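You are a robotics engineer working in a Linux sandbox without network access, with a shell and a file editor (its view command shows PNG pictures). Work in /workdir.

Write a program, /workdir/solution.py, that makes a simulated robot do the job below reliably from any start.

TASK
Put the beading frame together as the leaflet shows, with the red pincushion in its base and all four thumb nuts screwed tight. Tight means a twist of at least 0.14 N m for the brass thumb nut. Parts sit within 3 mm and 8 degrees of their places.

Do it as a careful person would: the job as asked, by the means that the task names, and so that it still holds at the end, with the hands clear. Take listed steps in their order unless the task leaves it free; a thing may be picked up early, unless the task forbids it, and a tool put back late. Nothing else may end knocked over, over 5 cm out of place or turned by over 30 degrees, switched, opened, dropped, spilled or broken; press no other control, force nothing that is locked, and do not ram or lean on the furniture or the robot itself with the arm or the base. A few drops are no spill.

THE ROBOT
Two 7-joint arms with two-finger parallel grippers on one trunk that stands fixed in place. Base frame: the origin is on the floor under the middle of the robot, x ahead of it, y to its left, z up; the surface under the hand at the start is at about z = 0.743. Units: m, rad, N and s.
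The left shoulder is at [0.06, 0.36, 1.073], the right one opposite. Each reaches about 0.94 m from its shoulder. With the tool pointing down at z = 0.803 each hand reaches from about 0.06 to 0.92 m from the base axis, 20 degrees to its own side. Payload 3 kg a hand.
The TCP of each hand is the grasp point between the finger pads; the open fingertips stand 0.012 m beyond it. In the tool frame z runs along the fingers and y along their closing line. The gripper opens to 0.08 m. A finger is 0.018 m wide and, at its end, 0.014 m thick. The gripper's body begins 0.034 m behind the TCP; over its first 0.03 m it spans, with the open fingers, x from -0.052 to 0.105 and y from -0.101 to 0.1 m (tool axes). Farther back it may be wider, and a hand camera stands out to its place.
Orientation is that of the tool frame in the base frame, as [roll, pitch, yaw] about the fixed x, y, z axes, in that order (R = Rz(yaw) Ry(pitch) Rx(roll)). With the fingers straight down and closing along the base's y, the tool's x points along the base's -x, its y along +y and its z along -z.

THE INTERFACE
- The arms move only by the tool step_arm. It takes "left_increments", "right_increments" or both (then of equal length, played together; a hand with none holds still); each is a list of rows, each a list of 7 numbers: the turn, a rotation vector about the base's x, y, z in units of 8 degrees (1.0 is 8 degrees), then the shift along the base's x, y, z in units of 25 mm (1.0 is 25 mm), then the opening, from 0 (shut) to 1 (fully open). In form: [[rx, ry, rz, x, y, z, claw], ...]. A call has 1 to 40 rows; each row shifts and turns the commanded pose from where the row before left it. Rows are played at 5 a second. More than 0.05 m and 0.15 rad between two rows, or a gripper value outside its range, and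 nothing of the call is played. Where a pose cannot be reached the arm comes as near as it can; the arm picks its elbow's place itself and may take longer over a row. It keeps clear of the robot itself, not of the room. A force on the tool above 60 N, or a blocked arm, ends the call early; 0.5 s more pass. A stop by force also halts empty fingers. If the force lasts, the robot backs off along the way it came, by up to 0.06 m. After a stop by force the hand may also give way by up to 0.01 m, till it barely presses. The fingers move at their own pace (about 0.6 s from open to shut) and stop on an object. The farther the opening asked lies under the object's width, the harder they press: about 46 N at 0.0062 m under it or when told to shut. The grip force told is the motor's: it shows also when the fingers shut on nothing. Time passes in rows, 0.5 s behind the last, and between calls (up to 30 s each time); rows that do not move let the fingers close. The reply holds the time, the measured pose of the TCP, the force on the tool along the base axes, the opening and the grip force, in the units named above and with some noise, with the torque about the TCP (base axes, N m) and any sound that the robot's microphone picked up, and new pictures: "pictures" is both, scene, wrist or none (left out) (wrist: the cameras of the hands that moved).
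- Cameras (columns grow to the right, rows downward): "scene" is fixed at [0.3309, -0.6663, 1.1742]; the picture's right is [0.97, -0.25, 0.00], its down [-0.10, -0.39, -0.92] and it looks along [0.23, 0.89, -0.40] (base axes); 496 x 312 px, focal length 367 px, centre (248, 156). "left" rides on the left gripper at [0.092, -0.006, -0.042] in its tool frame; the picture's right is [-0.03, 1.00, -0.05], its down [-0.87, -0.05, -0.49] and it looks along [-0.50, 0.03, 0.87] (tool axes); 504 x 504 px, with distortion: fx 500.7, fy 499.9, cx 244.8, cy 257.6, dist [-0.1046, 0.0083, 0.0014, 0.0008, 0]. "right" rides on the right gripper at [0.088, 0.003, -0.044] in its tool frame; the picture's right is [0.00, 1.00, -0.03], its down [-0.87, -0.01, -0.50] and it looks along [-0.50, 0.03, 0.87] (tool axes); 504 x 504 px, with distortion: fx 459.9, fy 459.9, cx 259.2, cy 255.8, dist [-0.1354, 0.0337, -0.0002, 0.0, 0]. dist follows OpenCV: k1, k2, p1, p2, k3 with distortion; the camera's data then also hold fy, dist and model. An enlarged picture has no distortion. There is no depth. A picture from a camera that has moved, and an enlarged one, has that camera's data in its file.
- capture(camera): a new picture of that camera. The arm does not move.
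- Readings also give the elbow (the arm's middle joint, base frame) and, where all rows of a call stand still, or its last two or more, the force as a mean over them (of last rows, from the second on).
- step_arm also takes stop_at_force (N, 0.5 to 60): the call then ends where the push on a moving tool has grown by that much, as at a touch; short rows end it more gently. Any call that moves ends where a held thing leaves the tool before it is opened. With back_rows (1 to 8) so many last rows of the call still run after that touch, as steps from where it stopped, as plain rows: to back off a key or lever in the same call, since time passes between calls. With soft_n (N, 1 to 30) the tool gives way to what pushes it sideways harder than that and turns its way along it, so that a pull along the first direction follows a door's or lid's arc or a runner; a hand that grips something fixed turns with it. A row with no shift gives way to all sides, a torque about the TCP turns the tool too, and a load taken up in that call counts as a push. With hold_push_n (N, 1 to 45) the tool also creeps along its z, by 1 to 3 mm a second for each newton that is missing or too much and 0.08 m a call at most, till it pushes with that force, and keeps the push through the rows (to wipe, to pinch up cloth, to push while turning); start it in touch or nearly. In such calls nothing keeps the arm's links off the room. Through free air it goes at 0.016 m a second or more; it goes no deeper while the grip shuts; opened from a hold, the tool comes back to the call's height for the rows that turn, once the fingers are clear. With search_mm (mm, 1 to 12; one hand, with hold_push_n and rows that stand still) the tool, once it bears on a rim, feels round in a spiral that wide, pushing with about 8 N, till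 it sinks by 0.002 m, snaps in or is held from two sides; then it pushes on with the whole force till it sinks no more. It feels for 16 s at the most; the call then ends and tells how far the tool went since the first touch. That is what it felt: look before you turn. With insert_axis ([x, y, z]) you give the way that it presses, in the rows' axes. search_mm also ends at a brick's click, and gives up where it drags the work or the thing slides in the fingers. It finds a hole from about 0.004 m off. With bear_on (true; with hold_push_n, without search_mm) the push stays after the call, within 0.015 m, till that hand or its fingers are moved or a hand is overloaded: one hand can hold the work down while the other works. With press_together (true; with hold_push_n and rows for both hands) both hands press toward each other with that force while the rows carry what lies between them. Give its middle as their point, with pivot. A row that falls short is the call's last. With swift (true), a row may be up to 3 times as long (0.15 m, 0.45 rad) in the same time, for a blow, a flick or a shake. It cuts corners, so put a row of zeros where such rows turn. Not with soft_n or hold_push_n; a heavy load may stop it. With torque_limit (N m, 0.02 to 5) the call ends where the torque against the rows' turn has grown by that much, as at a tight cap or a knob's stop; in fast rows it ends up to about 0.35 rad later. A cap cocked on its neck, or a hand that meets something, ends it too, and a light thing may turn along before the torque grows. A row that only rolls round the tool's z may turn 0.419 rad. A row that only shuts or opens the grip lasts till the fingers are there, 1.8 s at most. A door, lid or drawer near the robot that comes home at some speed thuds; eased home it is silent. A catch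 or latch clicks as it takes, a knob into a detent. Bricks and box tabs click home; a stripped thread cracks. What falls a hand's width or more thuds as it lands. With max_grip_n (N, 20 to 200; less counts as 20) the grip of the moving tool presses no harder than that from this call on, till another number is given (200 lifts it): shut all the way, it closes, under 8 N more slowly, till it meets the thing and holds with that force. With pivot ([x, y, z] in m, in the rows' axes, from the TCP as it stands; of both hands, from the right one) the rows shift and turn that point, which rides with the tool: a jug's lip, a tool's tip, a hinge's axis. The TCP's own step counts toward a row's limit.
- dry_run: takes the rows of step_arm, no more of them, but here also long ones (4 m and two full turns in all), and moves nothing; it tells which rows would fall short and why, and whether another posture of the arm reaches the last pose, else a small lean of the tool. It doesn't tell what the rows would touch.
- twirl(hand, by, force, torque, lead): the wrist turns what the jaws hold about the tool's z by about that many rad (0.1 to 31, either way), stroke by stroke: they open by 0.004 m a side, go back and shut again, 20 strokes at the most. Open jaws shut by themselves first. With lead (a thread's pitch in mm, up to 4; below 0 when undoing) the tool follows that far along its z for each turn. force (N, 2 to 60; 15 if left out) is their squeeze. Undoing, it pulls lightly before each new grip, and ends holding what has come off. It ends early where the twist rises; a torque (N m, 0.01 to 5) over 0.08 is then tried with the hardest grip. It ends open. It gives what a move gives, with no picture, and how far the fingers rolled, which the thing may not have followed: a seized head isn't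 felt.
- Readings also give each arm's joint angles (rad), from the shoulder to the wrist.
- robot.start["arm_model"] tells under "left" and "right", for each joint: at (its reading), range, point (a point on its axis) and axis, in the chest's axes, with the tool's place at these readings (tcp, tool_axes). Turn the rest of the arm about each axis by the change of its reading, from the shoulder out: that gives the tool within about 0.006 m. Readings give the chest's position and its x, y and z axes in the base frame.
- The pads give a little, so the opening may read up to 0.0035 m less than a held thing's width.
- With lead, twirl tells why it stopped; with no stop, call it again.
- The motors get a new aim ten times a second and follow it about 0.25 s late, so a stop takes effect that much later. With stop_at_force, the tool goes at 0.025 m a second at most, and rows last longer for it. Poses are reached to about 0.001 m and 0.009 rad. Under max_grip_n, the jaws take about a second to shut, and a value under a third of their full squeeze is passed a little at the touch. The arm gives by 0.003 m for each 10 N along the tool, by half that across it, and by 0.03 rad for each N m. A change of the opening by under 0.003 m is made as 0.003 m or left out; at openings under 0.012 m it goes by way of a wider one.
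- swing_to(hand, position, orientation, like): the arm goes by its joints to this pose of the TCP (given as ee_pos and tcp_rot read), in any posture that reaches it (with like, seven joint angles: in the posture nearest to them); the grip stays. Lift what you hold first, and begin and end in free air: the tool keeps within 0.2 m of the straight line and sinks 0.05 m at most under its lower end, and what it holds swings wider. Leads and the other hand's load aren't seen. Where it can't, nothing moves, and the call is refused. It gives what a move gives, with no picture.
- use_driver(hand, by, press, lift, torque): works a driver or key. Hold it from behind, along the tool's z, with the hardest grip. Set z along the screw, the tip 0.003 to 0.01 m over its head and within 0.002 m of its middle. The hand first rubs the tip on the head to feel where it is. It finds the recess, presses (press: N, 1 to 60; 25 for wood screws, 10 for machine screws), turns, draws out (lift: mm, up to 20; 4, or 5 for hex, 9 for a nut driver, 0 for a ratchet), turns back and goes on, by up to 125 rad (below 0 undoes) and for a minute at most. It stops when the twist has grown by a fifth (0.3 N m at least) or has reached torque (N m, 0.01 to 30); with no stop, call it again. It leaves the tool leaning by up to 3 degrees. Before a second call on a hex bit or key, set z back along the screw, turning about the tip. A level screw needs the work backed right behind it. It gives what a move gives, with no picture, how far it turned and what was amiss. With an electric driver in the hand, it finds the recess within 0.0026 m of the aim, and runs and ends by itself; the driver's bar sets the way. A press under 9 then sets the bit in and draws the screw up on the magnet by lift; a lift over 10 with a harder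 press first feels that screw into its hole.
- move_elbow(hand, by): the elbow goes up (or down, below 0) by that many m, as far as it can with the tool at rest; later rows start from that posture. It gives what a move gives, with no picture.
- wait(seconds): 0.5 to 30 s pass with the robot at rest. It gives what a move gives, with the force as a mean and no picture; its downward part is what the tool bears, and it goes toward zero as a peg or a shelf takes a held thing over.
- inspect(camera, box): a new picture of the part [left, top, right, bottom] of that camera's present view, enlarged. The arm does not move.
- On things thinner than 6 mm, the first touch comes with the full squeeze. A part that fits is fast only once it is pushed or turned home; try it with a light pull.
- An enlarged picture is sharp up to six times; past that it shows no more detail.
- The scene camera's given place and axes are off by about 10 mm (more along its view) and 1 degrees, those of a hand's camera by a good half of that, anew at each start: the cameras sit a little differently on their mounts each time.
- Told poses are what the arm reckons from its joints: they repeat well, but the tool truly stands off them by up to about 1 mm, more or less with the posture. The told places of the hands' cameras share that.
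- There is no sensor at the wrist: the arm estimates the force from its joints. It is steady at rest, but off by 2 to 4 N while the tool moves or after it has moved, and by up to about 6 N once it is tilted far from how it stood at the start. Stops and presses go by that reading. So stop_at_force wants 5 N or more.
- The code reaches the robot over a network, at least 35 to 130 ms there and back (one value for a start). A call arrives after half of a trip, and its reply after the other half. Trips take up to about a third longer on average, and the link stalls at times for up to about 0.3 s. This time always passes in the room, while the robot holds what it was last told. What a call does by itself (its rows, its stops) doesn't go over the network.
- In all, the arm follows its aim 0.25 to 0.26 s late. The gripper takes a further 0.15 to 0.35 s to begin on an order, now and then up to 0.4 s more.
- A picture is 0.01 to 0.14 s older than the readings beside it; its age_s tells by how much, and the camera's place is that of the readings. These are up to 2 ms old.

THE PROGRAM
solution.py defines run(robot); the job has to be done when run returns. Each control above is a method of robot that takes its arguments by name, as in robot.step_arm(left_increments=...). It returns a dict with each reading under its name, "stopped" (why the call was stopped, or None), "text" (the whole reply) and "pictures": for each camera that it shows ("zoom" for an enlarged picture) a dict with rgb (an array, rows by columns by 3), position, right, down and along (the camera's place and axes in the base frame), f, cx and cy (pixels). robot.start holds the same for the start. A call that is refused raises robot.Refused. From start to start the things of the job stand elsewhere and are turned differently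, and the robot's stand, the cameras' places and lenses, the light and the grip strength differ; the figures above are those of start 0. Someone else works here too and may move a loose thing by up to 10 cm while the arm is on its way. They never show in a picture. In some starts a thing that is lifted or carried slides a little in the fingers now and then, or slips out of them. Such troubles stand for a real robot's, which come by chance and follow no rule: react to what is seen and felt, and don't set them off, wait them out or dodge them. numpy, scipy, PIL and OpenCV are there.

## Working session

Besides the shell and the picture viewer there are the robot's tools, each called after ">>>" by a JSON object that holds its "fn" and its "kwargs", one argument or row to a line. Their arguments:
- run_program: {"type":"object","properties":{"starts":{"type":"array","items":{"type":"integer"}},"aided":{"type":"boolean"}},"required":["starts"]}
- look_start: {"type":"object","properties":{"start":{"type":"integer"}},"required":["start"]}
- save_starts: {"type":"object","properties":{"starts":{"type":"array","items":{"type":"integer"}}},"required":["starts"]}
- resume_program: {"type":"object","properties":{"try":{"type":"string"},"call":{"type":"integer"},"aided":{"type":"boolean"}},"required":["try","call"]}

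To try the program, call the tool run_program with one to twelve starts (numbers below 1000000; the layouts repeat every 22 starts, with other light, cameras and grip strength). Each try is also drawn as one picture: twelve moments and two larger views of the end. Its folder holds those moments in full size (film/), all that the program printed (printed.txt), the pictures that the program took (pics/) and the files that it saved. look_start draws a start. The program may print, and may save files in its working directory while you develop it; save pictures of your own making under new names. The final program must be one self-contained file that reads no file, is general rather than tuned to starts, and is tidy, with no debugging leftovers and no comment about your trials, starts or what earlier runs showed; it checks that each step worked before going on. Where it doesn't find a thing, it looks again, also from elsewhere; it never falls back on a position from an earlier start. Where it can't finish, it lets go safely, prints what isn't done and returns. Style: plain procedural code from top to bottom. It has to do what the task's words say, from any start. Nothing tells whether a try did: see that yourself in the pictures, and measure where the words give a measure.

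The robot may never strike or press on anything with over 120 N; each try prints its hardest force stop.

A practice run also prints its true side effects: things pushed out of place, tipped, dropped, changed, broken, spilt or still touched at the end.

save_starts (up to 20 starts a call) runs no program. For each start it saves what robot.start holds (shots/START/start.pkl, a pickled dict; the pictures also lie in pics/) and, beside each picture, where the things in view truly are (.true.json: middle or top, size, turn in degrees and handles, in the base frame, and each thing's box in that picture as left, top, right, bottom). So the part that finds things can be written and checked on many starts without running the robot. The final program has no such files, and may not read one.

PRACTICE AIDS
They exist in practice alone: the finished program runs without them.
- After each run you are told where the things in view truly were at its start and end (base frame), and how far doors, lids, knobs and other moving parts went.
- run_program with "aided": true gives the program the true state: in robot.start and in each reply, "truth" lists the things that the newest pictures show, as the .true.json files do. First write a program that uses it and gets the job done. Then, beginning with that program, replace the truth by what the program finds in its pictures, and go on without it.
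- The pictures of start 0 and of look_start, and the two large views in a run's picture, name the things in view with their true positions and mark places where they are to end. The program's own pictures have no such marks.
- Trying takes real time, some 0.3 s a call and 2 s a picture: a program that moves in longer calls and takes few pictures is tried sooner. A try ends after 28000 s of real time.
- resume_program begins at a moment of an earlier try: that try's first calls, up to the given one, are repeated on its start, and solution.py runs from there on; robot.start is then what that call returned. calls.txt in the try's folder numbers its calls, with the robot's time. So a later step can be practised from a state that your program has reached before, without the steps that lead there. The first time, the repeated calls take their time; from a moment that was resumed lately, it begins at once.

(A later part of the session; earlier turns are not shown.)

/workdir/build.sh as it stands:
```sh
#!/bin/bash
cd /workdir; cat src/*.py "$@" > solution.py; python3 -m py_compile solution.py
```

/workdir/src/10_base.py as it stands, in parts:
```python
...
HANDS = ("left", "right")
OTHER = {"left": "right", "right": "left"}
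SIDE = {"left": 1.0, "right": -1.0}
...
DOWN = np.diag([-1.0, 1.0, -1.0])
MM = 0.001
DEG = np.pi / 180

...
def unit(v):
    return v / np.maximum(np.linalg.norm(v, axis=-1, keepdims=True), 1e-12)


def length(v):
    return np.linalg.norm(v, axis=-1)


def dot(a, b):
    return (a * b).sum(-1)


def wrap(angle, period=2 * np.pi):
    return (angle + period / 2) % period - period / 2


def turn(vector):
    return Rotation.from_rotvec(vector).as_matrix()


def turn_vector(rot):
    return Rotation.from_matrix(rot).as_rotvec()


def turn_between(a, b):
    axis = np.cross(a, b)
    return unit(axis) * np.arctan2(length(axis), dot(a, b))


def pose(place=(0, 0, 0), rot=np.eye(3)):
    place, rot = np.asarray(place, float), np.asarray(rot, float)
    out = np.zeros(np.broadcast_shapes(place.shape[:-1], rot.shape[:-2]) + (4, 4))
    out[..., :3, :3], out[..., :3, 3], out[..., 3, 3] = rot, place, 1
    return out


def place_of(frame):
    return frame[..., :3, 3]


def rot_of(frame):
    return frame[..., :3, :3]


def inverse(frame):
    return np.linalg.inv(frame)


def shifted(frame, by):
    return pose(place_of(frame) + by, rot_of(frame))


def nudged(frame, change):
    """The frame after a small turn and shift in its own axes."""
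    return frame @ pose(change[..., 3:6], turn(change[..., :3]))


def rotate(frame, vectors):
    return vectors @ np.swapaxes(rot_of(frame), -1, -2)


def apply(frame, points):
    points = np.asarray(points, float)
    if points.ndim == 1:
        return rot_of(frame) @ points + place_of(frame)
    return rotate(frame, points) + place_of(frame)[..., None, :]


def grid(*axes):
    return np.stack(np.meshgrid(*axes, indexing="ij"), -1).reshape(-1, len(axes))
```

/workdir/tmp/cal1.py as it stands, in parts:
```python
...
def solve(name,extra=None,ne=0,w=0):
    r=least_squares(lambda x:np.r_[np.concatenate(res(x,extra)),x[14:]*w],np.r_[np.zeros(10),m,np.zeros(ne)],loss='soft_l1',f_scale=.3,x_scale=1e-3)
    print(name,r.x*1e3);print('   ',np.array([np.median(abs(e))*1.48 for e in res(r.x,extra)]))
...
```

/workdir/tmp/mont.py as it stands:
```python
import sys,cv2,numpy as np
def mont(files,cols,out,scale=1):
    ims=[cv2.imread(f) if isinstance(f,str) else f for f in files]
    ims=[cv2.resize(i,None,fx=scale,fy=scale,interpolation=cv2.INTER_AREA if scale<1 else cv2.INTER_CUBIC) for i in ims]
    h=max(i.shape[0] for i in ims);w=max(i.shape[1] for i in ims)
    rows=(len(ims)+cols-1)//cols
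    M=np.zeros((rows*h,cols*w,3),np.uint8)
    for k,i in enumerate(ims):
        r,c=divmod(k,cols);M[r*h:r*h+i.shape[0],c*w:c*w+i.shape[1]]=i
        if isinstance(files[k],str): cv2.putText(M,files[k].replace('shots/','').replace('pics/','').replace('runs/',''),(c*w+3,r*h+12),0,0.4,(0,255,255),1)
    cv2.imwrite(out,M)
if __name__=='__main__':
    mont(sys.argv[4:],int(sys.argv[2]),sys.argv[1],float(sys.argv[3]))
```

>>> {"fn": "run_program", "kwargs": {
  "starts": [17],
  "aided": true
}}

```text
start 17: the program ran to its end; ended at 49 s after 48 calls; force stops 0; side effects: none; picture: runs/007_start17/film.png
truly, at the start (base frame, m): 
truly, at the end (base frame, m): red pincushion middle [0.464, -0.267, 0.772], turned -141.0 degrees; frame leg middle [0.716, -0.124, 0.803], turned 14.0 degrees; frame leg middle [0.718, -0.177, 0.803], turned -8.0 degrees; frame leg middle [0.663, -0.127, 0.803], turned 96.0 degrees; frame leg middle [0.665, -0.18, 0.803], turned 85.0 degrees; side slat middle [0.697, 0.25, 0.773], turned 85.0 degrees; taped roller middle [0.719, 0.366, 0.779], turned 171.0 degrees; side slat middle [0.705, 0.3, 0.773], turned 94.0 degrees; taped roller middle [0.719, 0.402, 0.779], turned -8.0 degrees; brass thumb nut middle [0.717, -0.359, 0.756], turned -5.0 degrees; brass thumb nut middle [0.682, -0.26, 0.756], turned -119.0 degrees; brass thumb nut middle [0.784, -0.265, 0.756], turned -178.0 degrees; brass thumb nut middle [0.507, -0.119, 0.756], turned -90.0 degrees; beading frame base middle [0.722, 0.058, 0.761], turned -108.0 degrees; bar board middle [0.708, 0.324, 0.759], turned -98.0 degrees; leg block middle [0.655, -0.153, 0.758], turned -88.0 degrees
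d fall short': 'row 2, 3 (row 2: joint 7 at its end (1 is at the shoulder); short by 0.0 m and 0.524 rad; another posture of the arm reaches the last pose)', 'truth': [{'name': 'red pincushion', 'centre': [0.464, -0.267, 0.772], 'size': [0.041, 0.041, 0.046], 'yaw': -141.0, 'tilt': 0, 'foot_top_z': [0.749, 0.795]}, {'name': 'frame leg', 'centre': [0.716, -0.124, 0.803], 'size': [0.019, 0.019, 0.099], 'yaw': 14.0, 'tilt': 0, 'foot_top_z': [0.754, 0.852]}, {'name': 'frame leg', 'centre': [0.718, -0.177, 0.803], 'size': [0.019, 0.019, 0.099], 'yaw': -8.0, 'tilt': 0, 'foot_top_z': [0.754, 0.852]}, {'name': 'frame leg', 'centre': [0.663, -0.127, 0.803], 'size': [0.019, 0.019, 0.099], 'yaw': 96.0, 'tilt': 0, 'foot_top_z': [0.754, 0.852]}, {'name': 'frame leg', 'centre': [0.665, -0.18, 0.803], 'size': [0.019, 0.019, 0.099], 'yaw': 85.0, 'tilt': 0, 'foot_top_z': [0.754, 0.852]}, {'name': 'side slat', 'centre': [0.697, 0.25, 0.773], 'size': [0.023, 0.157, 0.009], 'yaw': 85.0, 'tilt': 0, 'foot_top_z': [0.768, 0.778]}, {'name': 'taped roller', 'centre': [0.719, 0.366, 0.779], 'size': [0.218, 0.021, 0.021], 'yaw': 171.0, 'tilt': 0, 'foot_top_z': [0.768, 0.79]}, {'name': 'side slat', 'centre': [0.705, 0.3, 0.773], 'size': [0.023, 0.157, 0.009], 'yaw': 94.0, 'tilt': 0, 'foot_top_z': [0.768, 0.778]}, {'name': 'taped roller', 'centre': [0.719, 0.402, 0.779], 'size': [0.218, 0.021, 0.021], 'yaw': -8.0, 'tilt': 0, 'foot_top_z': [0.768, 0.79]}, {'name': 'brass thumb nut', 'centre': [0.717, -0.359, 0.756], 'size': [0.025, 0.025, 0.013], 'yaw': -5.0, 'tilt': 0, 'foot_top_z': [0.749, 0.762]}, {'name': 'brass thumb nut', 'centre': [0.682, -0.26, 0.756], 'size': [0.025, 0.025, 0.013], 'yaw': -119.0, 'tilt': 0, 'foot_top_z': [0.749, 0.762]}, {'name': 'brass thumb nut', 'centre': [0.784, -0.265,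 0.756], 'size': [0.025, 0.025, 0.013], 'yaw': -178.0, 'tilt': 0, 'foot_top_z': [0.749, 0.762]}, {'name': 'brass thumb nut', 'centre': [0.507, -0.119, 0.756], 'size': [0.025, 0.025, 0.013], 'yaw': -90.0, 'tilt': 0, 'foot_top_z': [0.749, 0.762]}, {'name': 'beading frame base', 'centre': [0.722, 0.058, 0.761], 'size': [0.228, 0.171, 0.025], 'yaw': -108.0, 'tilt': 0, 'foot_top_z': [0.749, 0.774]}, {'name': 'bar board', 'centre': [0.708, 0.324, 0.759], 'size': [0.209, 0.116, 0.019], 'yaw': -98.0, 'tilt': 0, 'foot_top_z': [0.749, 0.768]}, {'name': 'leg block', 'centre': [0.655, -0.153, 0.758], 'size': [0.095, 0.171, 0.019], 'yaw': -88.0, 'tilt': 0, 'foot_top_z': [0.749, 0.768]}], 'pictures': {}}
```

```bash
cd /workdir; cat $(ls -d runs/* | tail -1)/printed.txt | head -34
```

```text
/workdir/runs/007_start17 True
open loop
[-0.2 -0.3 -0.5 -2.3 -1.  -2.1]
[-0.3 -0.4 -0.3  5.7  0.3  1.1]
[-1.1 -0.2 -0.4  1.7 -4.4 -3.3]
[-0.  -0.4 -0.5  4.4 -1.5 -2.2]
[-0.1 -0.2 -0.2  1.6 -0.1  2.7]
[ 0.6 -0.2 -0.6  4.1 -3.4  1.4]
[-0.4 -0.6 -0.3  2.3 -1.   0.8]
[-0.5 -1.4  0.4  0.   4.  -2.5]
[-1.2 -0.5 -0.  -2.1 -2.6 -3.8]
[-0.4 -0.1 -0.  -4.1 -3.5  4.6]
[-0.1  0.6 -0.2 -0.3  2.1  3.5]
[-0.9  0.9 -0.5  3.9 -2.5  2.4]
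closed
[ 0.2 -1.2  0.8 -1.5  0.4 -6. ]
[ 0.1  0.4 -0.3 -1.5  0.4  2. ]
[ 0.1 -0.8 -0.3 -1.5  0.4  2. ]
[-0.2  0.1  0.3 -1.5  0.4  2. ]
[ 0.1  0.1  0.4 -1.5  0.4  2. ]
  down [ 0.1  0.2 -0.1 -1.5  0.4  2. ] [0.4, -0.4, 1.7]
  down [ 0.1  0.2 -0.2 -1.5  0.4  2. ] [-0.5, -0.4, 2.4]
  down [ 0.1  0.   0.5 -1.5  0.4  2. ] [-0.7, -0.4, 3.0]
closed
[-0.6 -0.1 -0.5  9.3  6.2 -0.9]
[ 0.7  0.   0.4 -1.8 -6.8 -1.9]
[ 0.6  0.1 -0.9 -1.8 -6.8 -1.9]
[-0.6  0.2  0.6 -0.4  6.5 -0.9]
[-0.2 -0.5  0.5  3.4 -1.2 -0.9]
  down [-0.1 -0.3 -0.2  4.1  0.6 -0.9] [-0.3, -0.3, 1.0]
  down [-0.1 -0.5 -0.3  3.4 -1.2 -0.9] [0.7, -0.9, 1.9]
  down [ 0.2 -0.7 -0.9  4.1  0.6 -0.9] [0.9, -0.9, 2.8]
closed
[-0.1  1.   1.1 -6.3 -4.8 -0.6]
```

```bash
cd /workdir; cat $(ls -d runs/* | tail -1)/printed.txt | sed -n 34,60p | cut -c1-330
```

```text
[-0.1  1.   1.1 -6.3 -4.8 -0.6]
[-0.2 -1.1 -0.2  1.8  2.4  1.4]
[0.2 0.5 0.  1.8 2.4 1.4]
[ 0.1  0.4 -0.1  1.8  2.4  1.4]
[ 0.7 -0.  -0.1 -5.4 -3.   1.4]
  down [ 0.5 -0.1  0.2 -5.  -2.1  1.4] [-0.1, -0.4, 1.6]
  down [ 0.4 -0.2  0.1 -5.4 -3.   1.4] [-0.6, -0.8, 2.0]
  down [ 0.5 -0.1  0.4 -5.4 -3.   1.4] [0.0, 0.1, 1.1]
closed
[-0.4 -0.4 -0.5  0.3  3.   0.3]
[-0.6 -0.5 -0.3 -1.8  2.9 -1.7]
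[ 0.6  0.4 -0.1  4.  -4.7 -1.7]
[-0.6 -0.4 -0.2 -1.8  2.9 -1.7]
[ 0.6  0.4 -0.3 -1.8  2.9 -1.7]
  down [ 0.5  0.3  0.8 -1.8  2.9 -1.7] [-0.6, -1.0, 0.1]
  down [ 0.6  0.3  0.4 -1.8  2.9 -1.7] [-0.7, -0.3, 1.5]
  down [ 0.2  0.2  0.3 -1.8  2.9 -1.7] [-0.6, 0.4, 0.9]
{'stopped': None, 'text': 'left hand would fall short: row 2, 3 (row 2: the arm is stretched; short by 0.04 m and 0.0 rad; no clear posture reaches the last pose from here)', 'left hand would fall short': 'row 2, 3 (row 2: the arm is stretched; short by 0.04 m and 0.0 rad; no clear posture reaches the last pose from here)', 'tru
{'stopped': None, 'text': 'every row is in reach', 'every row is in reach': '', 'truth': [{'name': 'red pincushion', 'centre': [0.464, -0.267, 0.772], 'size': [0.041, 0.041, 0.046], 'yaw': -141.0, 'tilt': 0, 'foot_top_z': [0.749, 0.795]}, {'name': 'frame leg', 'centre': [0.716, -0.124, 0.803], 'size': [0.019, 0.019, 0.099], 'yaw
{'stopped': None, 'text': 'left hand would fall short: row 2, 3 (row 2: joint 7 at its end (1 is at the shoulder); short by 0.0 m and 0.524 rad; another posture of the arm reaches the last pose)', 'left hand would fall short': 'row 2, 3 (row 2: joint 7 at its end (1 is at the shoulder); short by 0.0 m and 0.524 rad; another post
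```

```bash
cd /workdir
cat > src/20_arm.py <<'E'
# ---------------------------------------------------------------- the arms

UPPER_ARM, FOREARM, FOREARM_BEND = 0.3266, 0.3928, 0.2116
WRIST_OFFSET, TOOL_LENGTH = 0.088, 0.207
ROLL_RANGE = (-3.55, 1.98)
FULL_OPENING = 0.08


def shoulder(hand):
    return np.array([0.06, 0.36 * SIDE[hand], 1.073])


def arm_shape(hand, tip, along):
    """Elbow, wrist, forearm direction and wrist offset direction of an arm that keeps its elbow up."""
    flange = tip - TOOL_LENGTH * along
    forearm = unit((flange - shoulder(hand)) * [1, 1, 0]) - 0.35 * Z
    for _ in range(5):
        outward = unit(forearm - dot(forearm, along)[..., None] * along)
        wrist = flange - WRIST_OFFSET * outward
        line = unit(wrist - shoulder(hand))
        span = np.clip(length(wrist - shoulder(hand)), 0.1, UPPER_ARM + FOREARM - 1e-6)[..., None]
        part = (span ** 2 + UPPER_ARM ** 2 - FOREARM ** 2) / (2 * span)
        elbow = shoulder(hand) + part * line + np.sqrt(UPPER_ARM ** 2 - part ** 2) * unit(Z - line * line[..., 2:])
        link = unit(wrist - elbow)
        forearm = np.cos(FOREARM_BEND) * link - np.sin(FOREARM_BEND) * unit(Z - link * link[..., 2:])
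    return elbow, wrist, forearm, outward


def wrist_roll(hand, tool):
    """The angle of the last joint at that tool pose."""
    along, back = tool[..., :3, 2], -tool[..., :3, 0]
    outward = arm_shape(hand, place_of(tool), along)[3]
    angle = SIDE[hand] * np.arctan2(dot(np.cross(back, outward), along), dot(back, outward))
    return wrap(angle - np.mean(ROLL_RANGE)) + np.mean(ROLL_RANGE)


def strain(hand, tool):
    """0 where the arm reaches the tool pose with ease, 1 or more where it does not reach it."""
    along = tool[..., :3, 2]
    _, wrist, forearm, _ = arm_shape(hand, place_of(tool), along)
    span = length(wrist - shoulder(hand))
    radius = length((wrist - shoulder(hand))[..., :2])
    bend = np.arccos(np.clip(dot(forearm, along), -1, 1))
    roll = abs(wrist_roll(hand, tool) - np.mean(ROLL_RANGE)) - np.ptp(ROLL_RANGE) / 2
    return np.max([(span - 0.66) / 0.05, (0.30 - radius) / 0.08, (0.55 - bend) / 0.25, 1 + roll / 0.3, 0 * span], axis=0)


def tool_path(hand, start, end):
    """Tool poses along the straight line, turning the way that keeps the last joint in its range."""
    rolls = wrist_roll(hand, start), wrist_roll(hand, end)
    shift = place_of(end) - place_of(start)
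    twist = turn_vector(rot_of(end) @ rot_of(start).T)
    steps = int(max(length(shift) / 0.035, length(twist) / 0.11, abs(rolls[1] - rolls[0]) / 0.11)) + 1
    share = np.linspace(0, 1, steps + 1)[1:, None]
    tips = place_of(start) + share * shift
    if abs(rolls[1] - rolls[0]) < 1.0:
        return pose(tips, turn(share * twist) @ rot_of(start))
    along = turn(share * turn_between(start[:3, 2], end[:3, 2])) @ start[:3, 2]
    roll = SIDE[hand] * (rolls[0] + share * (rolls[1] - rolls[0]))
    outward = arm_shape(hand, tips, along)[3]
    across = np.sin(roll) * np.cross(along, outward) - np.cos(roll) * outward
    return pose(tips, np.stack([across, np.cross(along, across), along], -1))


def call(job, control, **arguments):
    reply = getattr(job["robot"], control)(**arguments)
    job["now"].update(reply)
    return reply


def tool_pose(job, hand):
    now = job["now"]
    return pose(now[hand + "_ee_pos"], Rotation.from_euler("xyz", now[hand + "_tcp_rot"]).as_matrix())


def follow(job, hand, path, **options):
    """Plays the tool poses as rows. Tells why the arm stopped early, or None."""
    rows, last = [], job["aim"][hand]
    for tool in path:
        twist, shift = turn_vector(rot_of(tool) @ rot_of(last).T), place_of(tool) - place_of(last)
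        parts = int(max(length(twist) / 0.135, length(shift) / 0.045)) + 1
        rows += [[*(twist / (8 * DEG) / parts), *(shift / 0.025 / parts), job["opening"][hand] / FULL_OPENING]] * parts
        last = tool
    for first in range(0, len(rows), 40):
        batch = np.array(rows[first:first + 40]).tolist()
        reply = call(job, "step_arm", **{hand + "_increments": batch}, **options)
        if reply["stopped"]:
            job["aim"][hand] = tool_pose(job, hand)
            return reply["stopped"]
    job["aim"][hand] = last
    return None


def move(job, hand, tool, **options):
    return follow(job, hand, tool_path(hand, job["aim"][hand], tool), **options)


E
cat > src/30_cam.py <<'E'
# ---------------------------------------------------------------- cameras

def told_frame(picture):
    left, _, right = np.linalg.svd(np.array([picture["right"], picture["down"], picture["along"]]).T)
    return pose(picture["position"], left @ right)


def camera_in_tool(job, hand):
    told = np.mean(job["told_mounts"][hand], axis=0)
    left, _, right = np.linalg.svd(rot_of(told))
    return pose(place_of(told), left @ right) @ job["mount_error"][hand]


def raw_pixels(job, hand, tool, points):
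    """Where the points lie in the hand camera's whole picture at that tool pose."""
    lens = job["lens"][hand]
    local = apply(inverse(tool @ camera_in_tool(job, hand)), points)
    flat = local[..., :2] / np.maximum(local[..., 2:], 0.01)
    radius = np.minimum(dot(flat, flat), 1.0)[..., None]
    k1, k2 = lens.get("dist", (0, 0))[:2]
    return flat * (1 + k1 * radius + k2 * radius ** 2) * lens["f"] + [lens["cx"], lens["cy"]]


def picture(job, hand, points=None):
    """An undistorted picture from the hand's camera, enlarged to the points if there are any."""
    size = np.array(job["lens"][hand]["rgb"].shape[1::-1])
    low, side = np.zeros(2), size.min()
    if points is not None:
        pixels = np.clip(raw_pixels(job, hand, tool_pose(job, hand), points), 0, size)
        side = np.clip(np.ptp(pixels, axis=0).max(), side / 5, side)
        low = np.clip((pixels.min(0) + pixels.max(0) - side) / 2, 0, size - side)
    shot = call(job, "inspect", camera=hand, box=[int(v) for v in (*low, *(low + side))])["pictures"]["zoom"]
    told = told_frame(shot)
    job["told_mounts"][hand].append(inverse(tool_pose(job, hand)) @ told)
    return {"rgb": np.asarray(shot["rgb"]), "hand": hand, "told": told, "frame": told @ job["mount_error"][hand],
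            "f": shot["f"], "centre": np.array([shot["cx"], shot["cy"]]) - 0.5}


def project(view, points):
    local = (points - place_of(view["frame"])) @ rot_of(view["frame"])
    return local[..., :2] / np.maximum(local[..., 2:], 1e-3) * view["f"] + view["centre"]


def on_level(view, pixels, z):
    """Where the rays through the pixels meet the height z."""
    flat = (np.asarray(pixels, float) - view["centre"]) / view["f"]
    rays = rotate(view["frame"], np.concatenate([flat, np.ones_like(flat[..., :1])], -1))
    eye = place_of(view["frame"])
    return eye + rays * (z - eye[2]) / np.minimum(rays[..., 2:], -0.05)


def in_picture(view, pixels, margin=2):
    return np.all((pixels > margin) & (pixels < np.array(view["rgb"].shape[1::-1]) - 1 - margin), axis=-1)


def looking(job, hand, eye, target, roll=0.0):
    """The tool pose that puts the camera at eye, looking at the target."""
    along = unit(np.asarray(target, float) - eye)
    level = np.stack([np.cos(roll), np.sin(roll), np.zeros_like(roll)], -1)
    right = unit(np.cross(level, along))
    frame = pose(eye, np.stack(np.broadcast_arrays(right, np.cross(along, right), along), -1))
    return frame @ inverse(camera_in_tool(job, hand))


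def park(job, hand):
    move(job, hand, pose([0.36, 0.48 * SIDE[hand], 1.2], DOWN))


def survey(job):
    """Overlapping pictures of the whole work area from high above."""
    views = []
    for hand, eyes, targets in (("left", np.linspace(0.10, 0.58, 8), np.linspace(0.03, 0.60, 8)),
                                ("right", np.linspace(-0.10, -0.40, 6), np.linspace(-0.03, -0.38, 6))):
        park(job, OTHER[hand])
        for index, (eye_y, target_y) in enumerate(zip(eyes, targets)):
            eye_x, eye_z, target_x = (0.42, 1.30, 0.53) if (index + (hand == "left")) % 2 else (0.56, 1.26, 0.74)
            move(job, hand, looking(job, hand, np.array([eye_x, eye_y, eye_z]), [target_x, target_y, 0.74]))
            views.append(picture(job, hand))
    return views


def new_job(robot):
    job = {"robot": robot, "now": dict(robot.start), "lens": dict(robot.start["pictures"]),
           "mount_error": {hand: np.eye(4) for hand in HANDS}, "opening": {hand: FULL_OPENING for hand in HANDS}}
    job["aim"] = {hand: tool_pose(job, hand) for hand in HANDS}
    job["told_mounts"] = {hand: [inverse(job["aim"][hand]) @ told_frame(job["lens"][hand])] for hand in HANDS}
    return job


E
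cat > dev/collect.py <<'E'
def run(robot):
    import pickle
    job=new_job(robot); truth={}
    def note():
        seen={}
        for t in job['now'].get('truth',[]): seen.setdefault(t['name'],[]).append(t)
        truth.update(seen)
    global picture
    pic0=picture
    def picture(*a,**k):
        v=pic0(*a,**k);note();v['now']={k:x for k,x in job['now'].items() if k not in('pictures','truth','arm_model','text')};v['aim']=job['aim'][v['hand']];return v
    for h in HANDS: move(job,h,shifted(job['aim'][h],Z*(1.15-job['aim'][h][2,3])))
    out={'survey':survey(job),'cal':[],'near':[]}
    def pick(hand,target,dist,az,tilt,roll):
        G=grid(np.arange(0,360,15)*DEG,np.arange(0,51,10)*DEG,np.arange(0,360,15)*DEG)
        d=np.c_[np.sin(G[:,1])*np.cos(G[:,0]),np.sin(G[:,1])*np.sin(G[:,0]),np.cos(G[:,1])]
        T=looking(job,hand,target+dist*d,target,G[:,2])
        want=np.array([np.sin(tilt)*np.cos(az),np.sin(tilt)*np.sin(az),np.cos(tilt)])
        low=apply(T,[[0,.05,.012],[0,-.05,.012],[0,.1,-.034],[0,-.1,-.034],[.1,0,-.03]])[...,2].min(1)
        s=strain(hand,T)
        c=length(d-want)*3+abs(wrap(G[:,2]-roll))+s+100*(s>.9)+100*(low<1.04)+100*(T[:,2,2]>-.65)
        return T[c.argmin()] if c.min()<50 else None
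    if 'beading frame base' in truth:
        b=truth['beading frame base'][0];B=np.array(b['centre'])+[0,0,.0125]
        pts=B+grid([-.11,.11],[-.08,.08],[0])@turn(Z*b['yaw']*DEG).T
        for hand in('right','left'):
            park(job,OTHER[hand]);s=SIDE[hand]
            for dist,az,tilt,roll in((.4,180,10,60),(.55,180,30,0),(.4,90,25,-10),(.4,-90,20,-60),(.4,0,10,-120),(.5,120,25,-150),(.4,180,10,-190)):
                T=None
                for e in(0,.05,.1,.15,.2):
                    if T is None: T=pick(hand,B,dist+e,s*az*DEG,tilt*DEG,s*roll*DEG)
                if T is None: continue
                r=move(job,hand,T)
                if r: print(r)
                out['cal'].append(picture(job,hand,B+(pts-B)*1.2))
    groups=[('legs',np.mean([t['centre'] for t in truth['frame leg']],0),.07),('bars',np.mean([t['centre'] for t in truth['side slat']+truth['taped roller']],0),.13),('cushion',np.array(truth['red pincushion'][0]['centre']),.04)]
    nuts=sorted(truth['brass thumb nut'],key=lambda t:(-t['tilt'],-t['centre'][2]))[:2]
    groups+=[('nut',np.array(t['centre']),.04) for t in nuts]
    for hand in HANDS:
        park(job,OTHER[hand])
        for name,c,r in groups:
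            if (c[1]>0)!=(hand=='left'): continue
            d=c-shoulder(hand);h=np.arctan2(d[1],d[0]);vs=[]
            for az,tilt in((130,25),(230,25),(0,5)):
                T=pick(hand,c,.4,h+az*DEG,tilt*DEG,h)
                if T is None: T=pick(hand,c,.48,h+az*DEG,tilt*DEG,h)
                if T is None: continue
                x=move(job,hand,T)
                if x: print(x)
                vs.append(picture(job,hand,c+r*np.r_[np.eye(3),-np.eye(3)]@rot_of(T@camera_in_tool(job,hand)).T))
            out['near'].append((name,c,vs))
    out['truth']=truth;out['job']={k:v for k,v in job.items() if k!='robot'}
    pickle.dump(out,open('data.pkl','wb'))
E
./build.sh dev/collect.py
```

```text
(no output)
```

>>> {"fn": "run_program", "kwargs": {
  "starts": [7],
  "aided": true
}}

```text
start 7: the program ran to its end; ended at 71 s after 64 calls; force stops 0; side effects: none; picture: runs/008_start7/film.png
truly, at the start (base frame, m): red pincushion middle [0.832, -0.317, 0.76], turned 168.0 degrees; frame leg middle [0.832, -0.167, 0.792], turned -105.0 degrees; frame leg middle [0.815, -0.219, 0.792], turned -122.0 degrees; frame leg middle [0.78, -0.151, 0.792], turned 73.0 degrees; frame leg middle [0.763, -0.203, 0.792], turned 73.0 degrees; side slat middle [0.799, 0.225, 0.761], turned 73.0 degrees; taped roller middle [0.838, 0.305, 0.767], turned 166.0 degrees; side slat middle [0.829, 0.261, 0.761], turned -109.0 degrees; taped roller middle [0.841, 0.365, 0.767], turned 168.0 degrees; brass thumb nut middle [0.662, -0.058, 0.743], turned 91.0 degrees; brass thumb nut middle [0.678, -0.366, 0.747], turned -86.0 degrees; brass thumb nut middle [0.889, -0.201, 0.743], turned -15.0 degrees; brass thumb nut middle [0.639, -0.274,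 0.743], turned 101.0 degrees; glue bottle middle [0.569, 0.159, 0.824], turned 32.0 degrees; spray bottle middle [0.59, 0.308, 0.871], turned -145.0 degrees; purple flower trim middle [0.709, -0.438, 0.758], turned -47.0 degrees
truly, at the end (base frame, m): red pincushion middle [0.832, -0.317, 0.76], turned 168.0 degrees; frame leg middle [0.832, -0.167, 0.792], turned -105.0 degrees; frame leg middle [0.815, -0.219, 0.792], turned -122.0 degrees; frame leg middle [0.78, -0.151, 0.792], turned 73.0 degrees; frame leg middle [0.763, -0.203, 0.792], turned 73.0 degrees; side slat middle [0.799, 0.225, 0.761], turned 73.0 degrees; taped roller middle [0.838, 0.305, 0.767], turned 166.0 degrees; side slat middle [0.829, 0.261, 0.761], turned -109.0 degrees; taped roller middle [0.841, 0.365, 0.767], turned 168.0 degrees; brass thumb nut middle [0.662, -0.058, 0.743], turned 91.0 degrees; brass thumb nut middle [0.889, -0.201, 0.743], turned -15.0 degrees; brass thumb nut middle [0.639, -0.274, 0.743], turned 101.0 degrees; leg block middle [0.763, -0.174, 0.746], turned -107.0 degrees; nut board middle [0.725, -0.305, 0.741], turned -95.0 degrees; glue bottle middle [0.569, 0.159, 0.824], turned 32.0 degrees; beading frame base middle [0.819, 0.022, 0.749], turned -103.0 degrees
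```

```bash
cd /workdir; cat > tmp/lib.py <<'E'
import glob,pickle,sys,time,os
sys.path.insert(0,'/workdir/tmp')
from mont import mont
for _f in sorted(glob.glob('/workdir/src/*.py')): exec(compile(open(_f).read(),_f,'exec'))
np.set_printoptions(precision=3,suppress=True,linewidth=200)
def load(s,name='data.pkl'): return pickle.load(open(sorted(glob.glob(f'/workdir/runs/*_start{s}/{name}'))[-1],'rb'))
def bgr(v): return v['rgb'][...,::-1].copy()
E
python3 - <<'E'
import sys;sys.path.insert(0,'tmp')
from lib import *
d=load(7)
V=d['survey']+d['cal']+[v for n in d['near'] for v in n[2]]
for v in V[::3]:
    h=v['hand'];T=tool_pose(v,h);e=arm_shape(h,place_of(T),T[:3,2])
    print(h,(place_of(T)-place_of(v['aim']))*1e3,e[0]-v['now'][h+'_elbow'],round(float(wrist_roll(h,T)),2),v['now'][h+'_joint angles'][4:],round(float(strain(h,T)),2))
print({k:[t['centre'] for t in v] for k,v in d['truth'].items() if len(v)==1})
mont([bgr(v) for v in V],8,'tmp/m1.png',.38)
E
```

```text
left [-0.651 -0.245  1.058] [ 0.001  0.002 -0.   ] 0.46 [0.309, 1.712, 0.461] 0.0
left [ 0.593 -0.245  0.36 ] [0.001 0.002 0.   ] 0.09 [0.134, 1.679, 0.089] 0.0
left [-0.108 -0.304  0.341] [ 0.003 -0.005 -0.   ] -0.27 [-0.075, 1.836, -0.255] 0.0
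right [-1.3   -0.639 -0.68 ] [ 0.002 -0.005  0.   ] 0.44 [0.248, 1.785, 0.426] 0.0
right [-0.678 -1.298  1.536] [-0.     0.002 -0.   ] 0.11 [0.068, 1.716, 0.112] 0.0
left [-0.657 -0.442 -0.694] [0.004 0.018 0.001] 0.55 [0.033, 1.316, 0.492] 0.0
right [-0.245 -1.319  0.768] [-0.001  0.028  0.003] -0.19 [0.105, 1.506, -0.108] 0.04
right [ 0.2    0.129 -0.276] [0.001 0.029 0.002] -0.74 [-0.18, 1.285, -0.648] 0.0
right [-0.215 -0.655 -0.293] [0.001 0.009 0.   ] -0.03 [0.051, 1.358, -0.01] 0.0
right [-0.468 -1.175  0.136] [-0.013  0.033  0.003] -0.07 [-0.077, 1.442, 0.026] 0.0
{'red pincushion': [[0.832, -0.317, 0.76]], 'glue bottle': [[0.569, 0.159, 0.824]], 'spray bottle': [[0.59, 0.308, 0.871]], 'bar board': [[0.821, 0.286, 0.746]], 'leg block': [[0.763, -0.174, 0.746]], 'nut board': [[0.725, -0.305, 0.741]], 'beading frame base': [[0.819, 0.022, 0.749]], 'purple flower trim': [[0.709, -0.438, 0.758]]}
```

View /workdir/tmp/m1.png

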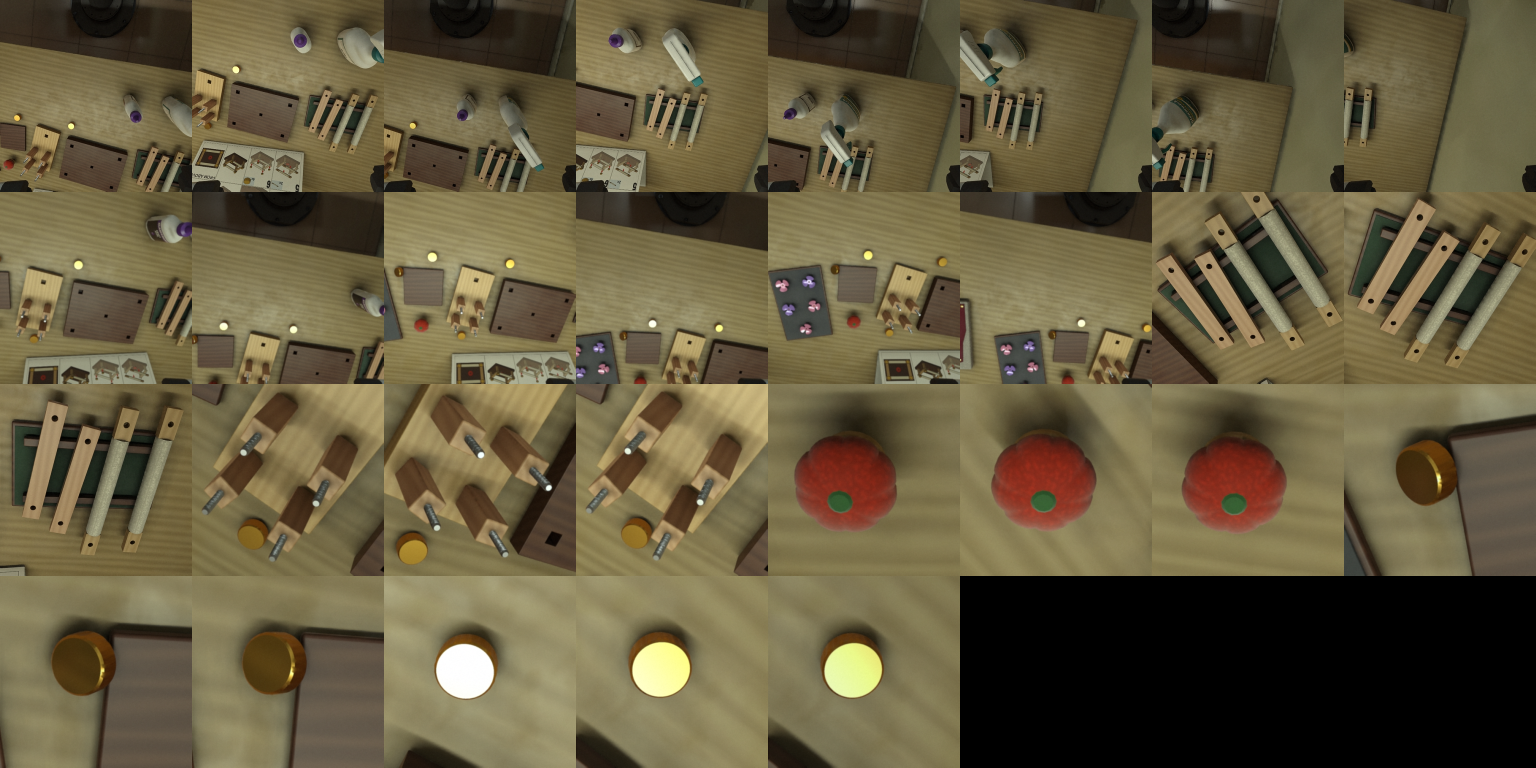

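```bash
cd /workdir; cat > src/15_shapes.py <<'E'
# ---------------------------------------------------------------- shapes of the parts

# Millimetres at scale 1. Solids are (form, middle, half sizes); "rod" runs along x, "post" along z.
# Holes are (form, middle of the rim, half width, side that it opens to).
DRAWINGS = {
    "base": {"solids": [("box", (0, 0, -13), (120, 90, 13))],
             "holes": [("box", (0, 0, 0), 5.7, 1)] + [("box", (x, y, 0), 6.6, 1) for x in (-95, 95) for y in (-65, 65)]},
    "leg": {"solids": [("box", (0, 0, 31), (10, 10, 31)), ("box", (0, 0, -7.5), (6, 6, 7.5)),
                       ("post", (0, 0, 75.5), (3, 3, 13.5))],
            "holes": []},
    "slat": {"solids": [("box", (0, 0, 0), (83, 12, 5))],
             "holes": [("post", (x, 0, 5 * side), 4, side) for x in (-65, 65) for side in (-1, 1)]},
    "roller": {"solids": [("rod", (0, 0, 0), (77, 11, 11))] + [("box", (x, 0, 0), (19, 11, 5)) for x in (-96, 96)],
               "holes": [("post", (x, 0, 5 * side), 4, side) for x in (-95, 95) for side in (-1, 1)]},
    "nut": {"solids": [("post", (0, 0, 0), (13, 13, 7))], "holes": [("post", (0, 0, -7), 3.5, -1)]},
    "cushion": {"solids": [("ball", (0, 0, 20), (21, 21, 14)), ("post", (0, 0, 4), (15, 15, 4)),
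                           ("post", (0, 0, -7), (5, 5, 7))],
                "holes": []},
}
CORNER, OUTLINE, RIM = 0, 1, 2


def ring(count, phase=0.0):
    angles = (np.arange(count) + phase) * 2 * np.pi / count
    return np.c_[np.cos(angles), np.sin(angles), np.zeros(count)]


def spread(half):
    count = int(np.clip(half / 1.5, 5, 24))
    return ((np.arange(count) + 1) / (count + 1) * 2 - 1)[:, None] * half


def solid_edges(form, half):
    """Samples of a solid's edges: point, direction, the normals of both faces, and the kind of edge."""
    if form == "box":
        for axis, one, two in itertools.product(range(3), (-1, 1), (-1, 1)):
            along, first, second = np.roll(np.eye(3), -axis, axis=0) * [[1], [one], [two]]
            yield (first + second) * half + spread(half[axis]) * along, along, first, second, CORNER
    elif form == "post":
        out = ring(int(np.clip(half[0] * 3, 16, 36)))
        for side in (-1, 1):
            yield (out + side * Z) * half, np.cross(Z, out), out, side * Z, CORNER
        for height in spread(half[2]):
            yield ring(32) * half + height * Z, Z, ring(32, -0.5), ring(32, 0.5), OUTLINE
    elif form == "rod":
        for *vectors, kind in solid_edges("post", np.roll(half, -1)):
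            yield *(np.roll(v, 1, axis=-1) for v in vectors), kind
    else:
        def globe(latitude, phase=0.0):
            return ring(24, phase) * np.cos(latitude * DEG) + Z * np.sin(latitude * DEG)
        for level in range(-75, 76, 15):
            for first, second in ((globe(level, -0.5), globe(level, 0.5)), (globe(level - 7.5), globe(level + 7.5))):
                yield globe(level) * half, np.zeros(3), unit(first / half), unit(second / half), OUTLINE


def hole_edges(form, half, side):
    if form == "box":
        for out in ring(4):
            yield out * half + spread(half) * np.cross(Z, out), np.cross(side * Z, out), side * Z, side * Z, RIM
    else:
        yield ring(20) * half, np.cross(side * Z, ring(20)), side * Z, side * Z, RIM


def make_shape(drawing, scale):
    samples = []
    for form, middle, half in drawing["solids"]:
        samples += [(middle, *edge) for edge in solid_edges(form, np.array(half, float))]
    for form, middle, half, side in drawing["holes"]:
        samples += [(middle, *edge) for edge in hole_edges(form, half, side)]
    rows = np.vstack([np.hstack(np.broadcast_arrays((point + middle) * scale * MM, *rest)) for middle, point, *rest in samples])
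    return {"solids": [(form, np.array(middle) * scale * MM, np.array(half) * scale * MM)
                       for form, middle, half in drawing["solids"]],
            "points": rows[:, :3], "directions": rows[:, 3:6], "normals": (rows[:, 6:9], rows[:, 9:12]), "kinds": rows[:, 12]}


def distance_to(solids, points):
    """Signed distance of points, given in the solids' own frame, from the nearest of the solids."""
    nearest = np.full(points.shape[:-1], np.inf)
    for form, middle, half in solids:
        x, y, z = np.moveaxis(abs(points - middle), -1, 0)
        if form == "box":
            gaps = [x - half[0], y - half[1], z - half[2]]
        elif form == "post":
            gaps = [np.hypot(x, y) - half[0], z - half[2]]
        elif form == "rod":
            gaps = [x - half[0], np.hypot(y, z) - half[2]]
        else:
            gaps = [length(points - middle) * (1 - 1 / (length((points - middle) / half) + 1e-9))]
        outside = np.sqrt(sum(np.maximum(gap, 0) ** 2 for gap in gaps))
        nearest = np.minimum(nearest, outside + np.minimum(np.max(gaps, axis=0), 0))
    return nearest


E
cat > src/40_fit.py <<'E'
# ---------------------------------------------------------------- fitting shapes to the edges in pictures

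def shades(view, blur):
    """Brightness and two colour differences, blurred by about that many pixels."""
    level = int(np.clip(np.round(2 * np.log2(max(blur, 0.1) / 0.7)), 0, 7))
    cache = view.setdefault("shades", {})
    if level not in cache:
        mix = np.float32([[1 / 3, 1 / 3, 1 / 3], [1.3, -1.3, 0], [0.5, 0.5, -1]])
        cache[level] = cv2.GaussianBlur(view["rgb"].astype(np.float32) @ mix.T, (0, 0), 0.7 * 2 ** (level / 2))
    return cache[level]


def sample(image, pixels):
    flat = pixels.reshape(-1, 2).astype(np.float32)
    rows = np.resize(flat, (len(flat) // 1024 + 1, 1024, 2))
    values = cv2.remap(image, rows, None, cv2.INTER_LINEAR, borderMode=cv2.BORDER_REPLICATE)
    return values.reshape((-1,) + image.shape[2:])[:len(flat)].reshape(pixels.shape[:-1] + image.shape[2:])


def hidden(points, eye, solids, reach=0.12):
    steps = np.geomspace(1.2 * MM, reach, 26)[:, None, None]
    return (distance_to(solids, points + steps * unit(eye - points)) < -0.2 * MM).any(0)


def visible_edges(shape, frame, eye):
    """Edge samples that face the eye: their places, their sideways directions as seen from there, their kinds."""
    eye = apply(inverse(frame), eye)
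    sight = unit(eye - shape["points"])
    first, second = (dot(normal, sight) for normal in shape["normals"])
    keep = np.flatnonzero(np.where(shape["kinds"] == OUTLINE, first * second < 0, np.maximum(first, second) > 0.1))
    keep = keep[~hidden(shape["points"][keep], eye, shape["solids"])]
    across = np.where((shape["kinds"] == OUTLINE)[:, None], sum(shape["normals"]), np.cross(shape["directions"], sight))
    across = unit(across - dot(across, sight)[:, None] * sight)
    return apply(frame, shape["points"][keep]), rotate(frame, across[keep]), shape["kinds"][keep]


def measure_edges(view, points, across, kinds, reach):
    """How far sideways of each sample the picture shows an edge, and how plainly (0 to 1)."""
    pixel = np.median(length(points - place_of(view["frame"]))) / view["f"]
    reach = max(reach, 1.5 * pixel)
    blur = max(0.7 * pixel, reach / 7)
    offsets = np.linspace(-1.2, 1.2, 25) * reach
    along = unit(np.cross(across, points - place_of(view["frame"])))[:, None] * blur
    line = points[:, None] + across[:, None] * offsets[:, None]
    image = shades(view, blur / pixel)
    step = across[:, None] * blur
    a, b, c, d = (sample(image, project(view, line + i * step + j * along)) for i in (-1, 1) for j in (-1, 1))
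    change, drift = (c + d - a - b) / 2, (b + d - a - c) / 2
    strength = np.where((kinds == RIM)[:, None], change[..., 0], length(change)) - 0.7 * length(drift)
    before, middle, after = strength[:, :-2], strength[:, 1:-1], strength[:, 2:]
    plain = np.where((middle >= before) & (middle > after), np.maximum(middle, 0), 0)
    plain = plain ** 2 / (plain ** 2 + 7.0 ** 2)
    best = np.arange(len(points)), (plain * np.maximum(middle, 0) ** 0.25 * np.exp(-(offsets[1:-1] / reach) ** 2)).argmax(1)
    fine = (after[best] - before[best]) / np.maximum(2 * (2 * middle[best] - before[best] - after[best]), 1e-6)
    return offsets[1:-1][best[1]] + np.clip(fine, -0.5, 0.5) * 0.1 * reach, plain[best], pixel


def collect_edges(views, shape, frame, reach, covers=()):
    """Per view: (view, places, sideways directions, offsets, plainness, pixel size) of the shape's edges."""
    found = []
    for view in views:
        eye = place_of(view["frame"])
        points, across, kinds = visible_edges(shape, frame, eye)
        keep = in_picture(view, project(view, points), 4)
        for solids, where in covers:
            keep &= ~hidden(apply(inverse(where), points), apply(inverse(where), eye), solids)
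        if keep.sum() > 5:
            found.append((view, points[keep], across[keep], *measure_edges(view, points[keep], across[keep], kinds[keep], reach)))
    return found


def robust_step(rows, offsets, weights, noise, slack, drift):
    """Least squares that discounts outliers and keeps drift + step within about slack."""
    step = np.zeros(rows.shape[1])
    for widen in (3, 2, 1, 1):
        trust = weights / noise ** 2 / (1 + ((offsets - rows @ step) / (widen * noise)) ** 2) ** 2 / 6
        step = np.linalg.solve(rows.T @ (rows * trust[:, None]) + np.diag(slack ** -2.0),
                               rows.T @ (trust * offsets) - drift / slack ** 2)
    return step


def motion_rows(points, across, frame):
    """How a turn and shift of the frame, in its own axes, moves each point sideways."""
    return np.c_[np.cross(points - place_of(frame), across) @ rot_of(frame), across @ rot_of(frame)]


def fit(views, shape, guess, reaches, slack, covers=()):
    """Refines a pose. Gives the pose and the share of the shape's edges that the pictures confirm."""
    frame, drift = guess, np.zeros(6)
    for reach in reaches:
        found = collect_edges(views, shape, frame, reach * MM, covers)
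        if not found:
            return guess, 0.0
        points, across, offsets, plain = (np.concatenate([edges[k] for edges in found]) for k in (1, 2, 3, 4))
        noise = np.concatenate([np.full(len(edges[1]), max(0.3 * reach * MM, 0.5 * edges[5])) for edges in found])
        rows = motion_rows(points, across, frame)
        step = robust_step(rows, offsets, plain, noise, np.asarray(slack), drift)
        frame, drift = nudged(frame, step), drift + step
    return frame, float(np.mean(plain * np.exp(-0.5 * ((offsets - rows @ step) / (1.3 * noise)) ** 2)))


def peaks(image, spacing, count):
    rows, columns = np.nonzero(image == ndimage.maximum_filter(image, spacing))
    order = np.argsort(-image[rows, columns])[:count]
    return rows[order], columns[order]


def dark_spots(view, width, z, count=40):
    """Places of the small dark spots in a picture, taken to lie at height z, and their contrast."""
    blur = 0.3 * width * view["f"] * -view["frame"][2, 2] / (view["frame"][2, 3] - z)
    light = cv2.GaussianBlur(np.log(view["rgb"].astype(np.float32).mean(-1) + 12), (0, 0), 0.6 * blur)
    size = 2 * int(2.8 * blur + 1) + 1
    depth = cv2.morphologyEx(light, cv2.MORPH_BLACKHAT, np.ones((size, size), np.uint8))
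    for line in (np.ones((1, size)), np.ones((size, 1)), np.eye(size), np.eye(size)[::-1]):
        depth = np.minimum(depth, cv2.morphologyEx(light, cv2.MORPH_BLACKHAT, line.astype(np.uint8)))
    depth = cv2.GaussianBlur(depth, (0, 0), blur)
    rows, columns = peaks(depth, size, count)
    return on_level(view, np.c_[columns, rows], z), depth[rows, columns]


def spot_base(view):
    """A rough pose of the base from the pattern of its five sockets in one picture, and how plain that is."""
    spots, contrast = dark_spots(view, 12.5 * MM, NOMINAL_TABLE + 25 * MM)
    half_angle = np.arctan2(65, 95)
    best = None, None, 0.0
    for (middle, centre), (_, corner) in itertools.permutations(enumerate(spots), 2):
        arm = corner - centre
        if 0.092 < length(arm) < 0.135:
            other = turn(-2 * half_angle * Z) @ arm
            gaps = length(spots - (centre + np.array([arm, -arm, other, -other]))[:, None])
            members = [middle, *gaps.argmin(1)]
            score = np.sort(contrast[members])[:3].mean() * np.exp(-(gaps.min(1).max() / 0.006) ** 2)
            if score > best[2]:
                best = pose(centre, turn((np.arctan2(arm[1], arm[0]) - half_angle) * Z)), length(arm) / 0.1151, score
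    return best


def calibrate(job, views):
    """Finds how both hand cameras truly sit, the base's pose and the kit's scale from pictures of the base."""
    sockets = np.array([hole[1] for hole in DRAWINGS["base"]["holes"]]) * MM
    sightings = []
    for view in views:
        frame, scale, score = spot_base(view)
        if score > 0.05:
            frame, score = fit([view], rims_only(make_shape(DRAWINGS["base"], scale)), frame, (4, 3, 2, 1, 1), [0.05] * 6)
            if score > 0.5:
                sightings.append((view, apply(inverse(view["frame"]) @ frame, sockets * scale), frame, scale))
    if any(sum(view["hand"] == hand for view, *_ in sightings) < 4 for hand in HANDS):
        return False
    base, scale = sightings[0][2:]
    base = pose(place_of(base), turn(np.arctan2(base[1, 0], base[0, 0]) * Z))
    errors = {hand: np.eye(4) for hand in HANDS}
    slack = np.r_[[0.02] * 12, 1e-6, 1e-6, [0.05] * 5, np.tile([0.0003] * 3 + [0.0001] * 3, len(sightings))]
    for noise in (10, 3, 1, 0.3, 0.1, 0.03):
        rows, offsets = [], []
        for index, (view, local, *_) in enumerate(sightings):
            camera = view["told"] @ errors[view["hand"]]
            seen, points = apply(camera, local), apply(base, sockets * scale)
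            points = points[length(seen[:, None] - seen[0] - points + points[0]).argmin(1)]
            for axis in rot_of(camera).T[:2]:
                across = unit(np.cross(seen - place_of(camera), axis))
                block = np.zeros((5, len(slack)))
                for column in (6 * HANDS.index(view["hand"]), 19 + 6 * index):
                    block[:, column:column + 6] = -motion_rows(points, across, camera)
                block[:, 12:19] = np.c_[motion_rows(points, across, base), dot(points - place_of(base), across)]
                rows.append(block)
                offsets.append(dot(seen - points, across))
        step = robust_step(np.vstack(rows), np.concatenate(offsets), 6.0, max(noise, 0.06) * MM, slack, 0)
        errors = {hand: nudged(errors[hand], step[6 * k:6 * k + 6]) for k, hand in enumerate(HANDS)}
        base, scale = nudged(base, step[12:18]), scale * (1 + step[18])
    job.update(mount_error=errors, base=base, scale=scale, table=base[2, 3] - 26 * MM * scale,
               shapes={kind: make_shape(drawing, scale) for kind, drawing in DRAWINGS.items()})
    return True


def rims_only(shape):
    keep = shape["kinds"] == RIM
    return {**shape, **{key: shape[key][keep] for key in ("points", "directions", "kinds")},
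            "normals": tuple(normal[keep] for normal in shape["normals"])}


E
sed -i 's/^DEG = np.pi \/ 180/DEG = np.pi \/ 180\nNOMINAL_TABLE = 0.743/' src/10_base.py
python3 - <<'E'
import re
s=open('/workdir/dev/collect.py').read()
s=s.replace("""    if 'beading frame base' in truth:
        b=truth['beading frame base'][0];B=np.array(b['centre'])+[0,0,.0125]
        pts=B+grid([-.11,.11],[-.08,.08],[0])@turn(Z*b['yaw']*DEG).T
""","""    if True:
        b=max((spot_base(v) for v in out['survey']),key=lambda r:r[2])[0];B=place_of(b)
        pts=apply(b,grid([-.11,.11],[-.08,.08],[0]))
""")
s=s.replace("    groups=[('legs'","    print(calibrate(job,out['cal']),len(out['cal']))\n    groups=[('legs'")
open('/workdir/dev/collect.py','w').write(s)
import sys;sys.path.insert(0,'/workdir/tmp')
from lib import *
d=load(7)
for v in d['survey']:
    f,s,sc=spot_base(v)
    if sc>0.01: print(place_of(f),s,sc)
start,log=pickle.load(open('/workdir/runs/006_start0/log.pkl','rb'))
E
./build.sh dev/collect.py
```

```text
[0.822 0.017 0.768] 0.9786788667644635 0.7540685659512345
[0.821 0.019 0.768] 0.9900131397269222 0.7776879433801154
[0.826 0.017 0.768] 0.9872516860863643 0.6782658824480681
[0.813 0.017 0.768] 0.9637253447364291 0.5779128055783878
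[0.812 0.014 0.768] 0.9658518494447708 0.5189561998902
```

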